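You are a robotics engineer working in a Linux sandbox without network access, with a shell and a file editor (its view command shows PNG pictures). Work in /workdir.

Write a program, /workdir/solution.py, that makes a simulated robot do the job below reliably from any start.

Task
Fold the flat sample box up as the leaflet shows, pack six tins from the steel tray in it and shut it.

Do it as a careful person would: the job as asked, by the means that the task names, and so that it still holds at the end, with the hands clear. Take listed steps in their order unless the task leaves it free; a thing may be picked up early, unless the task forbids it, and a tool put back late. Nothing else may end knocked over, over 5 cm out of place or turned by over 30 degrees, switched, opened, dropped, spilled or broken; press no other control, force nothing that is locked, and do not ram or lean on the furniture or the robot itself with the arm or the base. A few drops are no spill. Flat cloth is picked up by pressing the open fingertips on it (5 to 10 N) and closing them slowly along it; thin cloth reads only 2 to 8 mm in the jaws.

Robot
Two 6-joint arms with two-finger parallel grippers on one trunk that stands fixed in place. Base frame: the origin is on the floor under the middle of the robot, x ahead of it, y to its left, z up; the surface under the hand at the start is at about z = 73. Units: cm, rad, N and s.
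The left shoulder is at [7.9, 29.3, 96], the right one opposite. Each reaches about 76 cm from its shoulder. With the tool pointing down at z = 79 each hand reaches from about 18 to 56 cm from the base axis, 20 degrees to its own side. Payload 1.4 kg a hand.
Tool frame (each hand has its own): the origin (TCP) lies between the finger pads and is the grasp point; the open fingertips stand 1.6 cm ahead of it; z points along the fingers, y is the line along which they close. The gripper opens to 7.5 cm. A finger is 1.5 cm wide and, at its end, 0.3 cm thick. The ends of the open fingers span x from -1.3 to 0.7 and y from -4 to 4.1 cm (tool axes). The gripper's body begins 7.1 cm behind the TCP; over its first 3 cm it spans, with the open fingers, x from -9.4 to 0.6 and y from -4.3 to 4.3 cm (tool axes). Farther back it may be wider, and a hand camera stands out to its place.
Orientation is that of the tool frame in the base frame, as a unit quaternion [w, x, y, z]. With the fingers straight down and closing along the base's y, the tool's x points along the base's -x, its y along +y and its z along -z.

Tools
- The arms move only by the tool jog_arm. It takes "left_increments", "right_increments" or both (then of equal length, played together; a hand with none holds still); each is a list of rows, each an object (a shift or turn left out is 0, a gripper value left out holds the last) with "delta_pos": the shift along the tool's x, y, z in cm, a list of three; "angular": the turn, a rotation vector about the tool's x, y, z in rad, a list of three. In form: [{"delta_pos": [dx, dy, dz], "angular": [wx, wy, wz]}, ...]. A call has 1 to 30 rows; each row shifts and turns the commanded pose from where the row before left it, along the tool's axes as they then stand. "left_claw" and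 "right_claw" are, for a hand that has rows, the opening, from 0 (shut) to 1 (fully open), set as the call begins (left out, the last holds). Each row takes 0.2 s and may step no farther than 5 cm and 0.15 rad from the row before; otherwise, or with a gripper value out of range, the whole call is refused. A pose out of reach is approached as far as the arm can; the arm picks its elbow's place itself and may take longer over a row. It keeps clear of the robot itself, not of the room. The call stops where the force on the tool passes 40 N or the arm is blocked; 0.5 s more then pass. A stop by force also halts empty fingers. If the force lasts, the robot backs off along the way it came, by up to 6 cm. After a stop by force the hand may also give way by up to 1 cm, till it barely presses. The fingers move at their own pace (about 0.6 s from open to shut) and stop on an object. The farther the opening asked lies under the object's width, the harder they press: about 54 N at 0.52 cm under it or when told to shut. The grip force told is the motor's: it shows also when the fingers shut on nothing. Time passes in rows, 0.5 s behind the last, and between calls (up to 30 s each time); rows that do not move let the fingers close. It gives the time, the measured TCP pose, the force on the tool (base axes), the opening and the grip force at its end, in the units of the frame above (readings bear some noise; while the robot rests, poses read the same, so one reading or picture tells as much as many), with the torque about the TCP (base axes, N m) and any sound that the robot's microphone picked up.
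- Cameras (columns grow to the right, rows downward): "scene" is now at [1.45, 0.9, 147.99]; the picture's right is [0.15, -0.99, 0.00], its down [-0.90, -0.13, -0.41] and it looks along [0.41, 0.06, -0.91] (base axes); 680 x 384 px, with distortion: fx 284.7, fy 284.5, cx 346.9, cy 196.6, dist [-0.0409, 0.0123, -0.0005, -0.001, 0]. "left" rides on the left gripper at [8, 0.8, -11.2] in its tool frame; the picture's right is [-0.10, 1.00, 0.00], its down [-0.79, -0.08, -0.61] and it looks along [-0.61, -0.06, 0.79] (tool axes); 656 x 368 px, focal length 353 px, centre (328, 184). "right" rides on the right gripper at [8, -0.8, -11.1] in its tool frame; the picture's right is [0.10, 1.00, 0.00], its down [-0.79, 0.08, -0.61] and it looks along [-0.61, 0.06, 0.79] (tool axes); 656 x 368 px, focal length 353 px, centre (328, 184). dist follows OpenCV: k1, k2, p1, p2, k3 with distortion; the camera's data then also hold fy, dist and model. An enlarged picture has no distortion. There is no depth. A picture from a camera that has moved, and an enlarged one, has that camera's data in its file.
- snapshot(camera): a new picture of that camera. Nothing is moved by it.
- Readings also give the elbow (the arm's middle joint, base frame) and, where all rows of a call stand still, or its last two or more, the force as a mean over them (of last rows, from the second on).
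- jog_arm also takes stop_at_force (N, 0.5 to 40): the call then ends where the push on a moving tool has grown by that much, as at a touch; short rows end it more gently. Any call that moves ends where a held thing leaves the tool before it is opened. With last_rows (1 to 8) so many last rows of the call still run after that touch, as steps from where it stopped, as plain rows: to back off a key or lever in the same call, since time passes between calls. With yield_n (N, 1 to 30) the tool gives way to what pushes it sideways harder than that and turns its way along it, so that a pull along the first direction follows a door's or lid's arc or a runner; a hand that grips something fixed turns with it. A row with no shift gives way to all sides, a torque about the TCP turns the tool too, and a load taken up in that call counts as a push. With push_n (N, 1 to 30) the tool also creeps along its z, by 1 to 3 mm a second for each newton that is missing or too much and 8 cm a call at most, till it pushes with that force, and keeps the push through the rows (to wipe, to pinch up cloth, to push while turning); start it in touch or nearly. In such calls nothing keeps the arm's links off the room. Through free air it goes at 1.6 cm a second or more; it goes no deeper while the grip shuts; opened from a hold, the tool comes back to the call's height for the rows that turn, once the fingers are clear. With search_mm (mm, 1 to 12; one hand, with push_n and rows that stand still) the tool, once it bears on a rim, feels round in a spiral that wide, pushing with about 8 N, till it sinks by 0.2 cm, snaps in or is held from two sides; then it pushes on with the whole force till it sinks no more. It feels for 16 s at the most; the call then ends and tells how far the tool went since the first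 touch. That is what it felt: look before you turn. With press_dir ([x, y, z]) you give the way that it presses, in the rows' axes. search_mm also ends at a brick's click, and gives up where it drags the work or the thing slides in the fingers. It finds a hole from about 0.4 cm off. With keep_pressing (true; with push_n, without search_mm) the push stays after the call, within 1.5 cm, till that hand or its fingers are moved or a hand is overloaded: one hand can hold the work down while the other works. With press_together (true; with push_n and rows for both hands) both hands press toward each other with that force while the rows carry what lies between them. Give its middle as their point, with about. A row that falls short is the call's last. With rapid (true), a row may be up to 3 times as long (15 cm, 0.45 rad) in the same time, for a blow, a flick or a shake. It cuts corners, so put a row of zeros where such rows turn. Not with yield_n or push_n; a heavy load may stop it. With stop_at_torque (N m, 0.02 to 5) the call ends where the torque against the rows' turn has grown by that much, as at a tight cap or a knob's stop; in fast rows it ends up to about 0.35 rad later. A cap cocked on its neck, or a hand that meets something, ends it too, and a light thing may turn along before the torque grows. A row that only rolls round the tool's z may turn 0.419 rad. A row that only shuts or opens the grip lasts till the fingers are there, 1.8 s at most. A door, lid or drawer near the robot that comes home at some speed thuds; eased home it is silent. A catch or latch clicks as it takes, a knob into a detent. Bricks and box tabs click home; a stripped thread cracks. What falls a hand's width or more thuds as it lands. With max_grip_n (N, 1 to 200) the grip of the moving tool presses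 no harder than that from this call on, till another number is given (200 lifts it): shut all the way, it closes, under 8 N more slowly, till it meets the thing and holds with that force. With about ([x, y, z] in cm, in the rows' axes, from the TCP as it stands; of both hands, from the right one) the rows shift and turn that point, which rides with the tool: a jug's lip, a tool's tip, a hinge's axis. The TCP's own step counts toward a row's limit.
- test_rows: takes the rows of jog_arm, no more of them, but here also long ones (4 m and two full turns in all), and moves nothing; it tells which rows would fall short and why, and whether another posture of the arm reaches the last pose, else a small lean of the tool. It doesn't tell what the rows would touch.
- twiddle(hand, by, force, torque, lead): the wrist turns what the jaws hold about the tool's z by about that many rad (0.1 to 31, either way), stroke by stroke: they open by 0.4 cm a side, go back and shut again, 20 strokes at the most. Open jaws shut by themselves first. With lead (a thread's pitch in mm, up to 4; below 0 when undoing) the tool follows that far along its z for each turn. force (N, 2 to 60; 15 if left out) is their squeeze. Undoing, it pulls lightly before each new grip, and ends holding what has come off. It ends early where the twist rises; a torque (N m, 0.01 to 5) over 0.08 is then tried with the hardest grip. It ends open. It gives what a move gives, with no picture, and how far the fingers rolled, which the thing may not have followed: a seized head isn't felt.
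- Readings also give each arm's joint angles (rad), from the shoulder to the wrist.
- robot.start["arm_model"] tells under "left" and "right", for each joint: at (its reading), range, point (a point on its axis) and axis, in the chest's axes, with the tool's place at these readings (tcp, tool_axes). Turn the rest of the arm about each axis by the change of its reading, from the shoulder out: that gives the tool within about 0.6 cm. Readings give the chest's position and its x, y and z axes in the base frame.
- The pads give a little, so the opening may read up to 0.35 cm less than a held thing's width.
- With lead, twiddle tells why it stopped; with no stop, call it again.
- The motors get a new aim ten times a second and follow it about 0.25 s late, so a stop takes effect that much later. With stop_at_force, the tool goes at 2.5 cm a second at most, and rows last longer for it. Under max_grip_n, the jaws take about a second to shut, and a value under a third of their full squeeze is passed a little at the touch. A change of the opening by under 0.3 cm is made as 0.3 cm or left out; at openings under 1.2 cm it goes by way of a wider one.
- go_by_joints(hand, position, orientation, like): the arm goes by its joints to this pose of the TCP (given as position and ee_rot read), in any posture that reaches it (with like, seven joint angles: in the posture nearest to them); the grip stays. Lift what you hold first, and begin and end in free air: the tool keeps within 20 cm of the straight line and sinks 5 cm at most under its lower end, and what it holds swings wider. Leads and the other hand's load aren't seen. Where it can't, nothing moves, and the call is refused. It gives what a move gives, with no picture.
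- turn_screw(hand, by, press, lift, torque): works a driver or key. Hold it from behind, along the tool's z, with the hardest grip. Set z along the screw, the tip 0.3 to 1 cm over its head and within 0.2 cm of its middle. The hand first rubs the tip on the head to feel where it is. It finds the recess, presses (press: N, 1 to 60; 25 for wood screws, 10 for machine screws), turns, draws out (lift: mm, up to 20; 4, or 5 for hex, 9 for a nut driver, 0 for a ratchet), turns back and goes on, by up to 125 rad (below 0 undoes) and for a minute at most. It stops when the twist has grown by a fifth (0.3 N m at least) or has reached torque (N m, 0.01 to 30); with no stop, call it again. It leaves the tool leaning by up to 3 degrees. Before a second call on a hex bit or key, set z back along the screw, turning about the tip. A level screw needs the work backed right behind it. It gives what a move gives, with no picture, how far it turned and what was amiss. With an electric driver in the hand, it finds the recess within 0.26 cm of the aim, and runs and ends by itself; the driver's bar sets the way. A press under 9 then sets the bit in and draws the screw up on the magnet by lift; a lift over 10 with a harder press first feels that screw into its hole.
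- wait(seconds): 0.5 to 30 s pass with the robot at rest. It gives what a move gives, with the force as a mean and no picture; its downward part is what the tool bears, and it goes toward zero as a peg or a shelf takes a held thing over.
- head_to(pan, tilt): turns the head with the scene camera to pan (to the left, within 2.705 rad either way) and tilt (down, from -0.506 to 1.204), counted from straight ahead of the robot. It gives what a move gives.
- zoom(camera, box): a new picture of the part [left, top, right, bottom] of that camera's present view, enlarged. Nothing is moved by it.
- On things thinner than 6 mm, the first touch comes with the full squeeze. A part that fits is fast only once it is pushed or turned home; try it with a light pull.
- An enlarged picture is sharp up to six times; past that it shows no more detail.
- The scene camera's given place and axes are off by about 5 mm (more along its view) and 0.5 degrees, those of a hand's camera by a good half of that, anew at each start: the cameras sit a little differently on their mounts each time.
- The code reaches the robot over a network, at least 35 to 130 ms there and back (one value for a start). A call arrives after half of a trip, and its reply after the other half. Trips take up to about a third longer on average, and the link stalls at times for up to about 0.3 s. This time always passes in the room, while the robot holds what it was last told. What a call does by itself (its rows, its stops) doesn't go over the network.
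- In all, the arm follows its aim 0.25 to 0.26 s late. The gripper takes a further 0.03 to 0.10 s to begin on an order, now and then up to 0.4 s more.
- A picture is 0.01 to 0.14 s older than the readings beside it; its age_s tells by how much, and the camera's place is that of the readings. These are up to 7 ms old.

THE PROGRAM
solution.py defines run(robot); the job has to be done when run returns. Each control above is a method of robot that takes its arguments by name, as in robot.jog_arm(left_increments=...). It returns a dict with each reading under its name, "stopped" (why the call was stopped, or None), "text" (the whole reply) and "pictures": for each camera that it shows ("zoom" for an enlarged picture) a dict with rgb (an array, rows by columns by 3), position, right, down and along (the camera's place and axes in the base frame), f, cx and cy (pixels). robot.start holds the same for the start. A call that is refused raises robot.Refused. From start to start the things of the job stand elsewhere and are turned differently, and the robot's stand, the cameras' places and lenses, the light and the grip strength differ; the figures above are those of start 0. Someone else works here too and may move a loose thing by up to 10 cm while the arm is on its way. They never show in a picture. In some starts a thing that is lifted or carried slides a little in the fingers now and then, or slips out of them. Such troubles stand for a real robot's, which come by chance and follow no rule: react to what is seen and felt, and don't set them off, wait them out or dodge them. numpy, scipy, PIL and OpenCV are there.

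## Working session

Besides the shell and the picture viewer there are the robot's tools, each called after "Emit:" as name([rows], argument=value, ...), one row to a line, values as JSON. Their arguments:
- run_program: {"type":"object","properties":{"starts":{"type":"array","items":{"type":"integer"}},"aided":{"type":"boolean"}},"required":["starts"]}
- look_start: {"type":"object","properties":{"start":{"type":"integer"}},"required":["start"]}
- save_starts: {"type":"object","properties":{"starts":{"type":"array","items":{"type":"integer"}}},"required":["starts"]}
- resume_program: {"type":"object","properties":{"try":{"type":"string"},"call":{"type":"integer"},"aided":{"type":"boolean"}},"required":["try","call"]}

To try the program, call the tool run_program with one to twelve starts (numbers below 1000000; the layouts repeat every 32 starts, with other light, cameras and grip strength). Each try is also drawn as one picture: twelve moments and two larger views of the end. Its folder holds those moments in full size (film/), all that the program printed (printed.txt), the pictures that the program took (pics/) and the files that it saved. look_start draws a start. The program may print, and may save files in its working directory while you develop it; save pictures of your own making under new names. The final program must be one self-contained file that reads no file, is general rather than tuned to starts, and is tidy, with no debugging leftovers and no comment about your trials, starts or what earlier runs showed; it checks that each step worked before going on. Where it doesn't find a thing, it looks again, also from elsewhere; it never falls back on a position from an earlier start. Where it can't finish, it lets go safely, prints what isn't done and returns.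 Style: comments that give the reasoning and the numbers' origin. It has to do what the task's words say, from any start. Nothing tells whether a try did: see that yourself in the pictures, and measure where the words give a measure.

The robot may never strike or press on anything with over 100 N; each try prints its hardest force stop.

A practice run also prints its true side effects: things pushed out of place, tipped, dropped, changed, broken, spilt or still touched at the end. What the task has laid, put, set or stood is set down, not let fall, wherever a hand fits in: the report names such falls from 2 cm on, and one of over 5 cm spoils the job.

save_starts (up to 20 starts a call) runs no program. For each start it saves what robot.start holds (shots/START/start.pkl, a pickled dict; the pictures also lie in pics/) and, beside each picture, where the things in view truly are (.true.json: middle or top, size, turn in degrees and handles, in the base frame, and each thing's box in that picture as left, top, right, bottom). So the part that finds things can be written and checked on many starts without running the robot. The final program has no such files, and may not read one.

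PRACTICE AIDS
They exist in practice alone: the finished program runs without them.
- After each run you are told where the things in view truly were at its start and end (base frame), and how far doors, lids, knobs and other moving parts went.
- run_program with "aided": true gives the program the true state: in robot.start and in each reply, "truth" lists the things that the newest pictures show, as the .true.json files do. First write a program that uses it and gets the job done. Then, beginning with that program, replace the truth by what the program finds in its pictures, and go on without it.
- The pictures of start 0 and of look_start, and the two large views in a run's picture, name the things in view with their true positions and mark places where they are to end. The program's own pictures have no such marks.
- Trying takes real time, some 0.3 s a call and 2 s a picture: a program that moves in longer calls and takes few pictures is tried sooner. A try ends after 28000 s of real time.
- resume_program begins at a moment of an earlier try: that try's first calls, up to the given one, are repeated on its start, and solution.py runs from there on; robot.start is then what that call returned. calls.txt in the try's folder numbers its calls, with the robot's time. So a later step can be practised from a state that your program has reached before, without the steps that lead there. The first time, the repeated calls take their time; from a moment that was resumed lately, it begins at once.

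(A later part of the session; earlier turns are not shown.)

```bash
cd /workdir; sed -n 330,640p dev/src/h_skills.py
```

```text
    def plan_flatten(self, box, name):
        """Shut fingers push a back ear round till it lies on its side, which the locked front wall now holds.

        The rising back wall meets an ear's lower edge, and below 85 degrees it
        does so within the friction's cone. No grip turns an ear far enough for that.
        """
        signs, rest = np.sign(NET[name].outline[0]), self.world.angles()[name]
        shapes = [{}] + [{name: angle} for angle in (*np.linspace(rest + 15, 176, 5), 135, 95, 75)]
        shares = np.interp([rest] + [shape[name] for shape in shapes[1:]], (rest, 176), (0, 1))
        options = [(first, last, lean, flip, skew) for first, last in ((90, 180), (105, 165), (120, 150), (90, 135), (135, 180))
                   for lean in (20, 8) for flip in (1, -1) for skew in (0, 15, -15, 30, -30)]
        turns = np.array([[jaw_turn(box[:3, :3] @ rot(Z * rad(first + share * (last - first)) * signs.prod()) @ (-signs[0] * X), lean, flip, skew)
                           for share in shares] for first, last, lean, flip, skew in options])
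        poses, stages, normals, cost = self.following(box, name, signs * (13, 10.9), shapes, turns, [0] * len(shapes), touched=(NET[name].parent,))
        cost += np.array([abs(skew) / 70 + (90 - last + first) / 150 for first, last, _, _, skew in options])
        pushes = [self.best_push(box, hand, poses, stages, normals[:-3], cost) for hand in HANDS]
        return self.with_holder(box, pushes, WALL_TOP, DOUBLE_WALL)

    def plan_bend(self, box, top):
        """One hand takes the inner wall and bends it over, while the table bears the foot of the leaning front wall."""
        front, rest = self.angle("front"), self.angle("rim", "inner")
        low, after = min(front, 27), rest_after(top - YIELD)
        course = list(zip(np.linspace(front, low, 6), np.linspace(rest, top, 6))) + [(low + 10, (top + after) / 2), (44, after)]
        points = {flip: (-2 * flip, RIM_V - 0.1 + TIP) for flip in (1, -1)}
        plans = self.gripping(box, "inner", Y, points, [{}] + [front_shape(*step) for step in course], 3.0, DOUBLE_WALL)
        return max(filter(None, plans), key=lambda plan: plan.merit, default=None)

    def plan_scoop(self, box):
        """Shut fingers go under the inner wall's lifted edge and push the front wall upright by it.

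        The front crease has the longest lever, so it yields while the others only spring by 30 degrees.
        """
        front, rest = self.angle("front"), self.angle("rim", "inner")
        rising = [(angle, rest + 27) for angle in np.linspace(front + 8, 88, 5)]
        shapes = [{}] + [front_shape(*step) for step in rising + [(66, rest + 12), (40, rest - 4)]]
        options = [(first, last, flip, skew) for first in (-35, -45) for last in (-25, -35, -45) for flip in (1, -1) for skew in (0, 12, -12, 22, -22)]
        turns = np.array([[jaw_turn(box[:3, 1], first + share * (last - first), flip, skew) for share in (0, 0, 0.25, 0.5, 0.75, 1, 1, 1)]
                          for first, last, flip, skew in options])
        poses, stages, normals, cost = self.following(box, "inner", (0, 16.7), shapes, turns, [0] * len(shapes), touched=("rim", "front"))
        cost += np.array([abs(skew) / 70 for *_, skew in options])
        return self.with_holder(box, [self.best_push(box, hand, poses, stages, normals[:-2], cost) for hand in HANDS], points_on("floor"))

    def plan_roll(self, box):
        """Open jaws go astride the front wall: one finger takes the inner wall over the ears and down, the other backs the wall.

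        The ears stand a little proud. A wall that rose while its top sloped up over them would wedge them inward,
        where they block the fold. So it waits at 70 degrees till the inner wall slopes down.
        """
        rest = self.angle("rim", "inner")
        shapes = [{}] + [front_shape(front, max(bend, rest + 10)) for front, bend, _, _ in ROLL]
        for shape in shapes[-3:]:  # by then the wall's top has pressed the ears down
            shape.update(SQUARE)
        course = ROLL[:1] + ROLL
        options = [(first, last, skew) for first in (-42, -32) for last in (0, -7) for skew in (0, 12, -12, 22, -22)]
        cost = np.array([abs(first + 42) / 40 + abs(last) / 15 + abs(skew) / 70 for first, last, skew in options])
        done = self.folded(box, **front_shape(90, 180), **SQUARE)
        pushes = []
        for flip in (1, -1):
            turns = np.array([[jaw_turn(box[:3, 1], last + step[2] * (first - last), flip, skew) for step in course]
                              for first, last, skew in options])
            poses, stages, normals, _ = self.following(box, "inner", (0, 16.7), shapes, turns, [step[3] for step in course], (-flip,), DOUBLE_WALL)
            upright = np.array([jaw_turn(box[:3, 1], last, flip, skew) for _, last, skew in options])
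            shut = frames_of(upright, apply(box, [0, 7.3, 2.6]) - TIP * upright[..., 2])
            drawn = frames_of(upright, shut[:, :3, 3] - 5 * upright[..., 2])
            poses = np.concatenate([poses, shut[:, None], drawn[:, None]], 1)
            pushes += [self.best_push(box, hand, poses, stages + [Stage(1, done, DOUBLE_WALL), Stage(OPEN, done, DOUBLE_WALL)], normals, cost) for hand in HANDS]
        return self.with_holder(box, pushes, points_on("floor"))

    def tin_tops(self):
        """Places to hold the packed box while its back rises: a hand on the front wall would let it tip."""
        return np.array(self.room.packed) + TIN_HEIGHT / 2 * Z

    def plan_lift(self, box):
        """One hand takes the lid by its flap and raises the back wall by it.

        The flap is sprung to stay about upright, since the arm can't follow it as it leans.
        """
        course = [(0, 0, 77), (10, 9, 58), (25, 11, 48), (45, 11, 42), (65, 11, 33), (80, 11, 27), (91, 11, 22), (66, 5, 36), (40, -1, 48)]
        shapes = [{}] + [dict(zip(("back", "lid", "flap"), step)) for step in course]
        plans = self.gripping(box, "flap", -Y, dict.fromkeys((1, -1), (0, -30.3)), shapes, 3.4)
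        return self.with_holder(box, plans, self.tin_tops())

    def lid_pushes(self, box, place, course):
        """Shut fingers push the lid, at a place along and from its crease, through a course of the back wall's and the lid's angles."""
        shapes = [{}] + [{"back": back, "lid": lid} for back, lid in course]
        shares = np.interp([0] + [back + lid for back, lid in course], (100, 170), (0, 1))
        options = [(first, flip, skew) for first in (45, 52, 37) for flip in (1, -1) for skew in (0, 15, -15, 30, -30)]
        turns = np.array([[jaw_turn(box[:3, 1], first + share * (30 - first), flip, skew) for share in shares] for first, flip, skew in options])
        poses, stages, normals, cost = self.following(box, "lid", (place[0], -RIM_V - place[1]), shapes, turns, [0] * len(shapes), touched=("flap",), care=0.01)
        cost += np.array([abs(skew) / 70 + abs(45 - first) / 30 for first, _, skew in options])
        return [self.best_push(box, hand, poses, stages, normals, cost) for hand in HANDS]

    def plan_close(self, box):
        """One hand pushes the lid shut; the other holds the front wall till the wings have entered, and then tucks the flap in."""
        angles = self.world.angles()
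        course = [(angles["back"] + share * (89 - angles["back"]), max(lid, angles["lid"])) for share, lid in ((0.33, 5), (0.66, 11), (1, 17), (1, 35), (1, 50))]
        best = None
        for along in (-2.5, 0):
            for push in filter(None, self.lid_pushes(box, (along, 8.5), course + SHUTTING)):
                first = Push(push.merit, push.hand, push.poses[:-len(SHUTTING)], push.stages[:-len(SHUTTING)], None)
                held, tuck = self.with_holder(box, [first], WALL_TOP, DOUBLE_WALL), self.plan_tuck(box, push, along)
                if held and tuck and (best is None or push.merit + tuck.merit > best[0]):
                    best = push.merit + tuck.merit, (push, held[1], tuck)

    def plan_tuck(self, box, push, middle):
        """The flat of an upright finger bends the flap in by its edge, and guides it down behind the front wall.

        Only the flap's spring and its rubbing on that wall keep the lid shut, so it is bent no farther than it must be.
        """
        def edge(back, lid, flap):
            return apply(self.folded(np.eye(4), back=back, lid=lid, flap=flap)["flap"], [0, FLAP_END, 0])

        flaps = np.arange(self.world.angles()["flap"], 120)
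        tucked = [flaps[np.argmax([edge(*step, flap)[1] < TUCK_V for flap in flaps])] for step in SHUTTING]
        steps = [(0, flaps[0])] * 2 + [(0, flaps[0] + share * (tucked[0] - flaps[0])) for share in (0.3, 0.6, 0.8, 1)] + list(enumerate(tucked))[1:]
        points = np.array([edge(*SHUTTING[k], flap) for k, flap in steps])
        points[:2] = points[2] * [1, 0, 1] + np.outer(points[0, 1] + np.array([3.5, 1.0]), Y)
        points[:, 2] = np.maximum(points[:, 2], WALL_HEIGHT + 2.1)
        points[-2:] += [[0, 2.5, 0.5], [0, 4, 3]]
        options = [(along, lean, flip, skew) for along in (0, 2.5, -2.5, 5, -5) for lean in (-10, -17) for flip in (1, -1) for skew in (0, 15, -15, 30, -30)]
        poses = []
        for along, lean, flip, skew in options:
            turn = jaw_turn(Y, lean, flip, skew)
            poses.append(box @ frames_of(turn, points + along * X - turn @ [0, -0.5 * flip, TIP - 1.5]))
        sweep = self.sweep(box, push)[-len(SHUTTING):]
        stages = [Stage(0, self.folded(box, back=SHUTTING[k][0], lid=SHUTTING[k][1], flap=flap), ("flap", "lid"), sweep[k]) for k, flap in steps]
        cost = np.array([abs(along - middle) / 10 + abs(lean + 10) / 25 + abs(skew) / 60 for along, lean, _, skew in options])
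        return self.best_push(box, OTHER[push.hand], np.array(poses), stages, [-box[:3, 1]] * len(stages), cost)

    def lead(self, push, steps, most=27):
        """Take a push through some of its steps, pressing down with no more than so many newtons."""
        hand, box = push.hand, self.world.box()
        for k in steps:
            pose, normal = box @ push.poses[k], box[:3, :3] @ push.normals[k]
            for _ in range(2):
                with suppress(Slip):  # a fold that gives way between open jaws counts as one
                    self.steer({hand: pose}, **{hand + "_claw": push.stages[k].opening / OPEN}, max_grip_n=30)
                if self.force(hand)[2] > most:
                    raise Jam("the card has jammed")
                lag = (apply(pose, TIP * Z) - apply(self.world.tool(hand), TIP * Z)) @ normal
                if lag < (0.35 if k == steps[-1] else 0.6):
                    break

    def push(self, push, last=None):
        """Run a push up to its last pose under load, or up to the one before last."""
        hand = push.hand
        self.approach(hand, push.poses[0], push.stages[0].opening)
        poses = self.world.box() @ push.poses
        self.move(hand, poses[:2], speed=7)
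        self.lead(push, range(len(push.normals))[2:last])
        return poses

    def roll(self, push):
        """Roll the inner wall down, then shut the jaws on the double wall so that its tabs reach their slots."""
        hand = push.hand
        _, _, _, eased, *_, shut, drawn = self.push(push, 4)
        # The descending top wedges the ears inward. Eased off, they spring back, but a little lower each time.
        for most in (11, 14, 18, 24):
            with suppress(Jam):
                self.lead(push, range(4, len(push.normals)), most)
                break
            with suppress(Slip):
                self.move(hand, eased, speed=7, opening=push.stages[3].opening)
        else:
            raise Jam("the ears block the inner wall")
        leaning = turn_about(apply(shut, TIP * Z), rad(-17) * self.world.box()[:3, 0]) @ shut
        with suppress(Slip):
            self.steer({hand: shut}, **{hand + "_claw": 2 / OPEN})
        self.move(hand, [shut] * 5, speed=5, opening=0, grip=200)
        for _ in range(4):
            if self.clicks >= 2:
                break
            self.move(hand, [shut, shut, leaning], speed=5, opening=0, grip=12 if self.world.opening[hand] < 1.1 else 200)
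            self.move(hand, [leaning] * 3 + [shut] * 2, speed=4, opening=0, grip=200)
        self.unhold(OTHER[hand])  # the box now turns square to the pads
        self.set_jaws(hand, OPEN)  # wide, or a wall that springs open would cling between the fingers
        self.move(hand, drawn, speed=8)

    def plan_press(self, box, points, touched):
        """A hand and its pose to press on one of these points (box frame)."""
        found = {hand: self.plan_hold(box, hand, points, [Stage(0, self.folded(box))], touched) for hand in HANDS}
        return max(((plan[0], hand, plan[1]) for hand, plan in found.items() if plan), key=lambda plan: plan[0], default=(0,))[1:]

    def press(self, hand, place, forces):
        self.hold(hand, place, forces[0])
        for force in forces[1:]:
            self.move(hand, [self.held[hand]] * 2, speed=4, push=-force * Z)
        self.unhold(hand)

    def close(self, push, tuck):
        """With the front wall held, push the lid over. The holder then lets go, and tucks the flap in as the lid comes down."""
        hand, other, first = push.hand, tuck.hand, len(push.poses) - len(SHUTTING)
        self.push(push, first)
        held, box = self.held.pop(other), self.world.box()
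        self.move(other, [shifted(held, box[:3, :3] @ way) for way in ([0, 0, 0], [0, 1, 1.2], [0, 6, 2])], speed=8)
        self.lead(push, [first])
        self.world = self.world.supposing(dict(zip(("back", "lid"), SHUTTING[0])))
        self.travel(other, box @ tuck.poses[0])
        self.check(other)
        box = self.world.box()
        self.move(other, box @ tuck.poses[1], speed=6)
        self.lead(tuck, range(2, 6))
        for k in (1, 2, 3):
            self.steer({hand: box @ push.poses[first + k], other: box @ tuck.poses[5 + k]}, speed=5)
        self.steer({hand: box @ push.poses[first + 3]}, speed=5)
        self.move(other, box @ tuck.poses[-2:], speed=7)
        self.lead(push, [first + 4, first + 5])
        down = box @ push.poses[-1]
        self.move(hand, [down, shifted(down, 3 * Z)], speed=4)
        self.move(hand, shifted(down, 12 * Z - 5 * box[:3, 1]), speed=8)

    def plan_drag(self, box, goal):
        """Shut fingers press on the floor panel and draw the flat box along: it slides more easily on the table than under them."""
        way, shares = (goal[:3, 3] - box[:3, 3]) @ box[:3, :3], (0.33, 0.66, 1)
        stages = [Stage(0, self.folded(between(box, goal, share))) for share in (0, *shares)]
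        points = points_on("floor")
        points = points[np.minimum(apply(box, points), apply(goal, points))[:, 0] > self.room.edge + 3]
        found = {hand: self.plan_hold(box, hand, points, stages, moves=np.outer(shares, way)) for hand in HANDS if len(points)}
        return max(((plan[0], hand, plan[1]) for hand, plan in found.items() if plan), key=lambda plan: plan[0], default=(0,))[1:]

    def drag(self, hand, place, goal):
        self.hold(hand, place, 12)
        way = goal[:3, 3] - self.world.box()[:3, 3]
        steps = 1 + int(np.linalg.norm(way) / 4)
        for _ in range(steps):  # the push is kept by feel; the arm gives about a centimetre to 12 N
            self.held[hand] = shifted(self.held[hand], way / steps + np.clip((self.force(hand)[2] - 13) / 12, -0.3, 0.3) * Z)
            self.move(hand, self.held[hand], speed=6, push=4 * unit(way) - 12 * Z)

    def plan_slide(self, box, goal):
        """A hand takes a standing side by its faces and slides the box to the goal."""
        angles, frames, best = self.world.angles(), self.folded(np.eye(4)), None
        course = [between(box, goal, share) for share in np.linspace(0, 1, 7)]
        for name in [name for name in SIDES if angles[name] > STANDING]:
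            out = frames[name][:3, :3] @ NET[name].outward
            options = [(along, flip, skew) for along in (0, 3, -3) for flip in (1, -1) for skew in (0, 20, -20, 35, -35)]
            grips = np.array([frame(axes(-out, flip * Y) @ rot(Y * rad(skew)),
                                    apply(frames[name], NET[name].pivot + 3.6 * NET[name].outward + along * Y))
                              for along, flip, skew in options])
            drawn = frame(p=4.5 * out) @ grips
            poses = np.stack([box @ drawn, *(at @ grips for at in course), goal @ drawn], 1)
            stages = [Stage(3.5, self.folded(at), (name,)) for at in (box, *course, goal)]
            for hand in HANDS:
                found = self.choose(hand, poses, stages, np.array([abs(skew) / 50 + abs(along) / 20 for along, _, skew in options]))
                if found and (best is None or found[0] > best[0]):
                    best = found[0], (hand, (grips[found[1]], drawn[found[1]]))

    def slide(self, hand, places, goal):
        grip, drawn = places
        self.unhold(OTHER[hand])
        self.approach(hand, drawn, 3.5)
        box = self.world.box()
        self.move(hand, [box @ drawn, box @ grip], speed=7)
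        self.set_jaws(hand, 0, 25, rows=5)
        self.move(hand, [between(box, goal, share) @ grip for share in np.linspace(0, 1, 7)[1:]], speed=7)
        self.set_jaws(hand, 3.5)
        self.move(hand, goal @ drawn, speed=8)

    def shift_box(self, suits, count=150, settle=False):
        """Take the box to the first of so many places that suits. With settle it is left alone if it lies about as well already."""
        box, upright = self.world.box(), max(self.world.angles()[name] for name in SIDES) > STANDING
        plan, move = (self.plan_slide, self.slide) if upright else (self.plan_drag, self.drag)
        yaws = [deg(yaw_of(box)), *(np.arange(-15, 37, 7) if upright else ())]  # a drag can't turn it
        goals = (goal for goal in self.room.places(yaws) if self.room.margin(self.folded(goal)) > 1.2)
        least = min(self.room.margin(self.folded(box)), 0) - 0.3
        for goal in islice(goals, count):
            if np.less(gap_between(box, goal), (2.5, rad(7)) if settle else (1, rad(2))).all():
                if settle and suits(box):
                    break
            elif all(self.room.margin(self.folded(between(box, goal, share))) > least for share in (0.2, 0.4, 0.6, 0.8)):
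                way = suits(goal) and plan(box, goal)
                if way:
                    move(*way, goal)
                    self.world.put_box(goal, 1.5)
                    self.survey()
                    return True
        return False

    def let_go(self):
        """After a mishap: ease off, open the jaws and draw back along the fingers. Among the tins they open only a little."""
        for hand in sorted(set(HANDS) - set(self.carrying), key=lambda hand: hand in self.held):
            tool, opening = self.world.tool(hand), self.world.opening[hand]
            self.held.pop(hand, None)
            if gap_between(tool, PARKED[hand])[0] > 5:
                with suppress(Trouble):
                    self.move(hand, [tool] * 3, opening=0 if opening < 0.05 else opening + 1.6 if self.room.packed else OPEN)
                with suppress(Trouble):
                    self.draw_back(hand, tool)

    def arrange(self, planner):
        """A plan for a step. Where the box lies badly for it, it is first moved to a better place.

        Failing that, the hands may pass closer to the card, which gives way if they brush it.
        """
        if self.room.margin(self.world.frames()) < -1:  # the work has drawn it too near the table's edge
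            self.shift_box(planner, 40)
        try:
            for self.room.leniency, count in ((0, 40), (0, 40), (0.4, 40), (0.8, 150), (0.8, 0)):
                plan = planner(self.world.box())
                if plan:
                    return plan
                self.shift_box(planner, count)
        finally:
            self.room.leniency = 0
        raise Trouble("the hands can't reach the box for this")
```

```bash
cd /workdir; cat dev/src/i_tins.py dev/src/j_job.py
```

```text
# ---------------------------------------------------------------- the tins
TIN_OPEN, TIN_LOOSE = 6.6, 5.1  # the opening to take a tin, and to let it go among others
OVER_TINS, OVER_TRAY, OVER_WALLS = 3.3, 5.0, 6.4  # how high a tin is carried, and from where it is looked at


def common_grip(picks, places):
    """The best hand and tilt that are good both to take a tin and to set it down: (merit, (hand, tilt))."""
    return max(((picks[key][0] + places[key][0], key) for key in picks if key in places), default=(-9, None))


class Packer(Hands):
    def tin_grips(self, box, middle, opening, rise):
        """For each hand and tilt about the jaws' line, the best way round to hold a tin here: {(hand, tilt): (merit, pose)}."""
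        stages, grips = [Stage(opening, self.folded(box), ("table", "floor", "near back ear", "far back ear"))] * 3, {}
        for tilt in (0, 15, -15, 28, -28, 40, -40):
            turns = np.array([jaw_turn(rot(Z * yaw) @ X, 0, 1, tilt) for yaw in rad(np.arange(0, 360, 10))])
            down = frames_of(turns, middle + (0.3 + abs(tilt) / 200) * Z - turns @ TIN_GRIP)
            poses = np.stack([frame(p=height * Z) @ down for height in (rise, rise / 2, 0)], 1)
            for hand in HANDS:
                # A negative tilt also lowers the camera, which then sees the lid at a slant.
                found = self.choose(hand, poses, stages, np.full(len(down), max(tilt / 100, -tilt / 60)))
                if found:
                    grips[hand, tilt] = found[0], down[found[1]]
        return grips

    def in_box(self, tin):
        return NET["floor"].outside(apply(inverse(self.world.box()), tin)) < 0

    def plan_spots(self, box):
        """The free spots, each with the grips that are good there whichever others are filled; None if one is out of reach."""
        room, places = self.room, []
        packed, loose = room.packed, room.loose
        spots = np.delete(SPOTS, linear_sum_assignment(cdist(np.reshape(packed, (-1, 3)), SPOTS))[1], 0)
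        room.loose = [tin for tin in loose if not self.in_box(tin)]
        for k, spot in enumerate(spots):
            room.packed = [*packed, *np.delete(spots, k, 0)]
            places.append(self.tin_grips(box, apply(box, spot), TIN_LOOSE, OVER_WALLS) if all(places) else {})
        room.packed, room.loose = packed, loose
        return all(places) and list(zip(spots, places))

    def tins_near(self, view, middle, reach):
        """The tins that a hand's view shows at about this place and height, nearest first."""
        found = find_tins(view, self.world.camera(view), middle[2] + TIN_HEIGHT / 2, middle[:2] - reach - 3, [2 * reach + 6] * 2, 0.1)
        return sorted((at for at, score in found if score > 0.55), key=lambda at: np.linalg.norm(at - middle))

    def opening_for(self, tin):
        return TIN_LOOSE + 0.4 if self.in_box(tin) else TIN_OPEN

    def take_tin(self, tin, hand, pick):
        """Gives the tin's middle in the tool frame."""
        self.park(OTHER[hand])
        self.travel(hand, shifted(pick, OVER_TRAY * Z), self.opening_for(tin))
        seen = self.tins_near(self.snap(hand), tin, 3)
        if not seen:
            raise Trouble("a tin is not where it was")
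        pick = shifted(pick, seen[0] - tin)
        self.move(hand, shifted(pick, OVER_TINS * Z), speed=8)
        self.steer({hand: pick})
        if self.force(hand)[2] > 12:
            raise Trouble("a finger came down on something")
        self.set_jaws(hand, 0, 45, rows=5)
        inside = apply(inverse(self.world.tool(hand)), seen[0]) * [1, 0, 1]
        self.room.loose = [other for other in self.room.loose if other is not tin]
        self.carrying[hand] = pick
        self.move(hand, shifted(pick, OVER_TINS * Z), speed=8)
        self.feel_tin(hand)
        return inside

    def feel_tin(self, hand):
        if not -0.7 < self.world.opening[hand] - 2 * TIN_RADIUS < 0.4:
            del self.carrying[hand]
            raise Trouble("the tin is not in the jaws")

    def carry(self, hand, goal):
        """Take a tin to a pose above the box, level, and no higher than it must go."""
        frames, start = self.world.frames(), self.here(hand)
        poses = np.array([between(start, goal, share) for share in np.linspace(0, 1, 17)])
        tins = poses[:, :3, 3] + poses[:, :3, :3] @ TIN_GRIP
        near_box = NET["floor"].outside(apply(inverse(frames["floor"]), tins)) < 6.5
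        poses[:, 2, 3] = np.where(np.maximum.accumulate(near_box), goal[2, 3], start[2, 3])
        stages = [Stage(2 * TIN_RADIUS, frames, other=self.balls(OTHER[hand]))] * len(poses)
        if self.room.spare(hand, poses[None], stages)[0] > 0:
            self.move(hand, poses, speed=16)
        else:
            self.move(hand, shifted(start, (OVER_WALLS - OVER_TINS) * Z))
            self.travel(hand, goal)
        self.feel_tin(hand)

    def note_packed(self, view):
        """Correct the places of the packed tins that this view shows."""
        box = self.world.box()
        for at in apply(inverse(box), np.reshape(self.tins_near(view, apply(box, SPOTS.mean(0)), 9), (-1, 3))):
            for k, middle in enumerate(self.room.packed):
                if np.linalg.norm(at - middle) < 1.5:
                    self.room.packed[k] = at

    def set_tin(self, hand, inside, spot, place):
        self.carry(hand, shifted(self.world.box() @ place, OVER_WALLS * Z))
        view = self.check(hand)
        self.note_packed(view)
        # The jaws draw a tin a little as they shut, and it may slide in them on the way.
        tool = self.world.tool(hand)
        for seen in self.tins_near(view, apply(tool, inside), 1.5)[:1]:
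            if np.linalg.norm(seen - apply(tool, inside)) < 2:
                inside = apply(inverse(tool), seen) * [1, 0, 1]
        for other in self.room.packed:  # give way to a neighbour that stands off its spot
            spot = spot + unit(spot - other) * np.clip(2 * TIN_RADIUS + 0.7 - np.linalg.norm(spot - other), 0, 0.4)
        down = self.world.box() @ shifted(place, spot - apply(place, inside))
        self.move(hand, [shifted(down, OVER_WALLS * Z), shifted(down, OVER_TINS * Z)], speed=8)
        self.steer({hand: shifted(down, 0.8 * Z)})
        if self.force(hand)[2] > 12:
            raise Trouble("the tin came down on something")
        self.steer({hand: shifted(down, -0.2 * Z)}, speed=5)
        self.feel_tin(hand)
        self.room.packed.append(apply(inverse(self.world.box()) @ self.world.tool(hand), inside) * [1, 1, 0] + spot * Z)
        self.set_jaws(hand, TIN_LOOSE, rows=2)
        del self.carrying[hand]
        self.move(hand, shifted(down, OVER_WALLS * Z), speed=12)

    def put_down(self, hand):
        """Set a tin down outside the box: where it was taken, unless another place has been chosen."""
        pose, here = self.carrying[hand], self.here(hand)
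        above = shifted(pose, OVER_TRAY * Z)
        high = max(above[2, 3], here[2, 3], TABLE_Z + OVER_WALLS + 2 if self.in_box(here[:3, 3]) else 0)
        self.move(hand, [shifted(here, (high - here[2, 3]) * Z), shifted(above, (high - above[2, 3]) * Z), shifted(pose, 0.8 * Z)])
        self.steer({hand: shifted(pose, -0.2 * Z)}, speed=5)
        self.set_jaws(hand, TIN_LOOSE + 0.5)
        del self.carrying[hand]
        self.move(hand, above)

    def pass_on(self, tin, picks, places):
        """Where no hand reaches both a tin and its spot, one sets it on the table for the other. Gives its middle and the grips there."""
        outline = place_cuts(self.world.frames(), slice(None))[0]
        grid = np.array([[x, y, TABLE_Z + TIN_HEIGHT / 2] for x in self.room.edge + np.arange(6, 27, 3) for y in range(-15, 16, 3)])
        for middle in sorted(grid, key=lambda at: np.hypot(at[0] - 38, at[1])):  # both arms work easily about there
            if min(cdist([middle], outline).min(), *(slab.distance(middle) for slab in self.room.obstacles())) > 7 and not self.in_box(middle):
                grips = self.tin_grips(self.world.box(), middle, TIN_OPEN, OVER_TRAY)
                key = common_grip(picks, grips)[1]
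                if key and common_grip(grips, places)[1]:
                    hand = key[0]
                    self.take_tin(tin, hand, picks[key][1])
                    self.carry(hand, shifted(grips[key][1], OVER_TRAY * Z))
                    self.carrying[hand] = grips[key][1]
                    self.put_down(hand)
                    self.room.loose.append(middle)
                    return middle, grips
        raise Trouble("there is no place to pass a tin on")

    def pack(self):
        """Carry the loose tins to the free spots, first any that stands badly in the box, and count them again."""
        self.survey()
        spots = self.arrange(self.plan_spots)
        box = self.world.box()
        tins = [(tin, self.tin_grips(box, tin, self.opening_for(tin), OVER_TRAY)) for tin in self.room.loose]
        tins = sorted((entry for entry in tins if entry[1]), key=lambda entry: not self.in_box(entry[0]))
        if not tins:
            raise Trouble("no loose tin is within reach")
        for n, k in zip(*linear_sum_assignment([[common_grip(picks, places)[0] for _, places in spots] for _, picks in tins], maximize=True)):
            (tin, picks), (spot, places) = tins[n], spots[k]
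            if not common_grip(picks, places)[1]:
                tin, picks = self.pass_on(tin, picks, places)
            key = common_grip(picks, places)[1]
            self.set_tin(key[0], self.take_tin(tin, key[0], picks[key][1]), spot, inverse(box) @ places[key][1])
        self.survey()


# ---------------------------------------------------------------- the job
class Unfinished(Exception):
    """A step could not be done, so those after it can't be either."""


SHUT = {"back": 88, "lid": 93, "flap": 87}  # the lid's top then lies level on the walls


class Job(Packer):
    def __init__(self, robot):
        super().__init__(robot)
        self.top_bent, self.tab_presses = False, 0

    def pursue(self, what, attempt, measure, wanted, least, tries):
        """Attempt a step till the measure of it is as wanted. The least will do, if one more attempt doesn't better it."""
        spare = 1
        for _ in range(tries):
            if measure() >= wanted or measure() >= least and not spare:
                return
            try:
                enough = measure() >= least
                attempt()
                spare -= enough
            except Trouble as trouble:
                print(f"While {what}: {trouble}.")
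                self.recover()
        if measure() < least:
            raise Unfinished(what)

    def recover(self):
        """Let go of everything and look afresh."""
        for _ in range(3):
            with suppress(Trouble):
                self.let_go()
                for hand in list(self.carrying):
                    self.put_down(hand)
                return self.survey()
        raise Unfinished("finding the box")

    def begin(self):
        self.play({hand: [self.command(hand, PARKED[hand])] for hand in HANDS}, 20)
        self.survey()

    def fold_in_jaws(self, name):
        parts = ("rim", "inner") if name == "rim" else (name,)
        plan = self.arrange(lambda box: self.plan_pinch(box, name, self.angle(*parts)))
        top = plan.top
        if name == "rim":  # two creases in a row spring back twice as far
            self.expect({"rim": 0.75 * rest_after(top - YIELD), "inner": 0.25 * rest_after(top - YIELD)})
        elif name in SIDES and top > 130:  # pressed home, which bends its ears back a little
            self.expect({name: 82, f"{name} front ear": -8, f"{name} back ear": -8})
        else:
            self.expect({name: rest_after(top)})
        self.pinch(plan)
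        self.look(plan.hand)

    def raise_side(self, name):
        # A side stands after three goes, from these angles; the box is first put where all can be reached.
        if self.angle(name) < FLAT:
            for _ in range(2):
                if not self.shift_box(lambda box: all(self.plan_pinch(box, name, rest) for rest in (0, 17, 36)), settle=True):
                    break
        self.fold_in_jaws(name)

    def fold_ear(self, name):
        turn, place = self.arrange(lambda box: self.plan_ear(box, name, 165))
        self.hold(OTHER[turn.hand], place, 18)
        self.expect({name: 80, NET[name].parent: 84})
        self.turn(turn)
        self.look(turn.hand)

    def front_progress(self):
        """0: the front wall is flat; 1: its end is lifted; 2: it leans; 3: its top is bent over; 4: it is doubled."""
        front, bend = self.angle("front"), self.angle("rim", "inner")
        if front > 80 and bend > 160:
            return 4
        if front > 20 and self.top_bent:
            return 3
        return 2 if front > 28 else 1 if bend > 14.5 else 0

    def scoop_front(self):
        push, place = self.arrange(self.plan_scoop)
        self.hold(OTHER[push.hand], place, 22)
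        self.expect({"front": 42, "rim": self.angle("rim") + 3, "inner": self.angle("inner") + 2})
        poses = self.push(push)
        self.move(push.hand, [*poses[-2:], shifted(poses[-1], 3 * Z + self.world.box()[:3, 1])])
        self.look(push.hand)

    def bend_front(self):
        turn = self.arrange(lambda box: self.plan_bend(box, 119))
        self.unhold(OTHER[turn.hand])
        bent = front_shape(42, 57)
        self.expect(bent)
        self.turn(turn, 200)
        # From above, a bend looks much like a steeper wall. That the grip held to the end tells more.
        self.shapes, self.top_bent = [bent], True
        self.look(turn.hand)

    def roll_front(self):
        push, place = self.arrange(self.plan_roll)
        self.hold(OTHER[push.hand], place, 22)
        self.expect({"front": 90, "rim": 74, "inner": 105, **SQUARE}, front_shape(50, 95), front_shape(50, 70))
        self.roll(push)
        self.look(push.hand)

    def double_front(self):
        (lambda: self.fold_in_jaws("rim"), self.scoop_front, self.bend_front, self.roll_front)[self.front_progress()]()

    def seat_tabs(self):
        """Press on the wall's top till both tabs have clicked: in the middle first, then over each tab."""
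        point = np.array([[(0, 5.3, -5.3)[self.tab_presses % 3], 7.25, WALL_HEIGHT + 0.1]])
        hand, place = self.arrange(lambda box: self.plan_press(box, point, DOUBLE_WALL))
        self.expect({"front": 89, "rim": 87, "inner": 92})
        self.press(hand, place, (10, 18, 26, 33))
        self.tab_presses += 1
        self.look(hand)

    def flatten_ear(self, name):
        push, place = self.arrange(lambda box: self.plan_flatten(box, name))
        self.hold(OTHER[push.hand], place, 14)
        self.expect({name: 93})
        poses = self.push(push)
        self.move(push.hand, [*poses[-3:], shifted(poses[-1], 5 * Z)], speed=8)
        self.look(push.hand)

    def lid_progress(self):
        """0: the back wall lies flat; 1: it leans; 2: the lid is ajar with its flap inside; 3: it is shut."""
        slope = self.angle("back", "lid")
        if self.angle("flap") > 70 and slope > 160:
            return 3 if slope > 175 else 2
        return int(self.angle("back") > 25)

    def lift_lid(self):
        turn, place = self.arrange(self.plan_lift)
        self.hold(OTHER[turn.hand], place, 20)
        self.expect({"back": 37, "lid": 0, "flap": self.angle("flap")})
        self.turn(turn)

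    def close_lid(self):
        push, place, tuck = self.arrange(self.plan_close)
        self.hold(tuck.hand, place, 16)
        flap = self.angle("flap")
        self.expect(SHUT, {"back": 87, "lid": 80, "flap": 85}, {"back": 87, "lid": 88, "flap": flap}, {"back": 50, "lid": 53, "flap": flap})
        self.close(push, tuck)

    def press_lid(self):
        points = apply(self.folded(np.eye(4))["lid"], [[u, FLAP_V + 2, 0] for u in (0, 3, -3)])
        hand, place = self.arrange(lambda box: self.plan_press(box, points, ("lid", "flap")))
        self.expect(SHUT)
        self.press(hand, place, (10, 14))

    def shut_lid(self):
        (self.lift_lid, self.close_lid, self.press_lid)[self.lid_progress()]()
        self.survey()

    def steps(self):
        """The job in the leaflet's order: what is being done, the attempt, its measure, the wanted and least measure, the tries."""
        def by_angle(what, attempt, name, *rest):
            return what, lambda: attempt(name), lambda: self.angle(name), *rest

        ears = [f"{side} {end} ear" for end in ("back", "front") for side in ("far", "near")]
        return [("finding the box", self.begin, lambda: bool(self.first_sight), 1, 1, 2),
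                *(by_angle(f"raising the {name} side", self.raise_side, name, 76, 66, 11) for name in SIDES),
                *(by_angle(f"folding the {name} in", self.fold_ear, name, 70, 60, 5) for name in ears),
                ("doubling the front wall", self.double_front, self.front_progress, 4, 4, 14),
                ("locking the tabs", self.seat_tabs, lambda: self.tab_presses >= (1 if self.clicks >= 2 else 3), 1, 1, 6),
                # Wings and flap can only be creased against the table, so before the back wall rises.
                *(by_angle(f"folding the {name} in", self.fold_in_jaws, name, 86, 80, 10) for name in ("far wing", "near wing")),
                by_angle("folding the flap in", self.fold_in_jaws, "flap", 42, 36, 8),
                *(by_angle(f"pressing the {name} home", self.flatten_ear, name, 87, 80, 4) for name in ears[:2]),
                ("packing the tins", self.pack, lambda: len(self.room.packed), TIN_COUNT, TIN_COUNT, 8),
                ("shutting the lid", self.shut_lid, self.lid_progress, 3, 3, 9)]


def run(robot):
    job = Job(robot)
    steps = job.steps()
    try:
        while steps:
            job.pursue(*steps[0])
            steps.pop(0)
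        print("The box is folded, holds six tins and is shut.")
    except Unfinished as step:
        print(f"Failed at {step}. Not done: " + "; ".join(what for what, *_ in steps) + ".")
        job.let_go()
    for hand in HANDS:
        with suppress(Trouble):
            job.park(hand)
```

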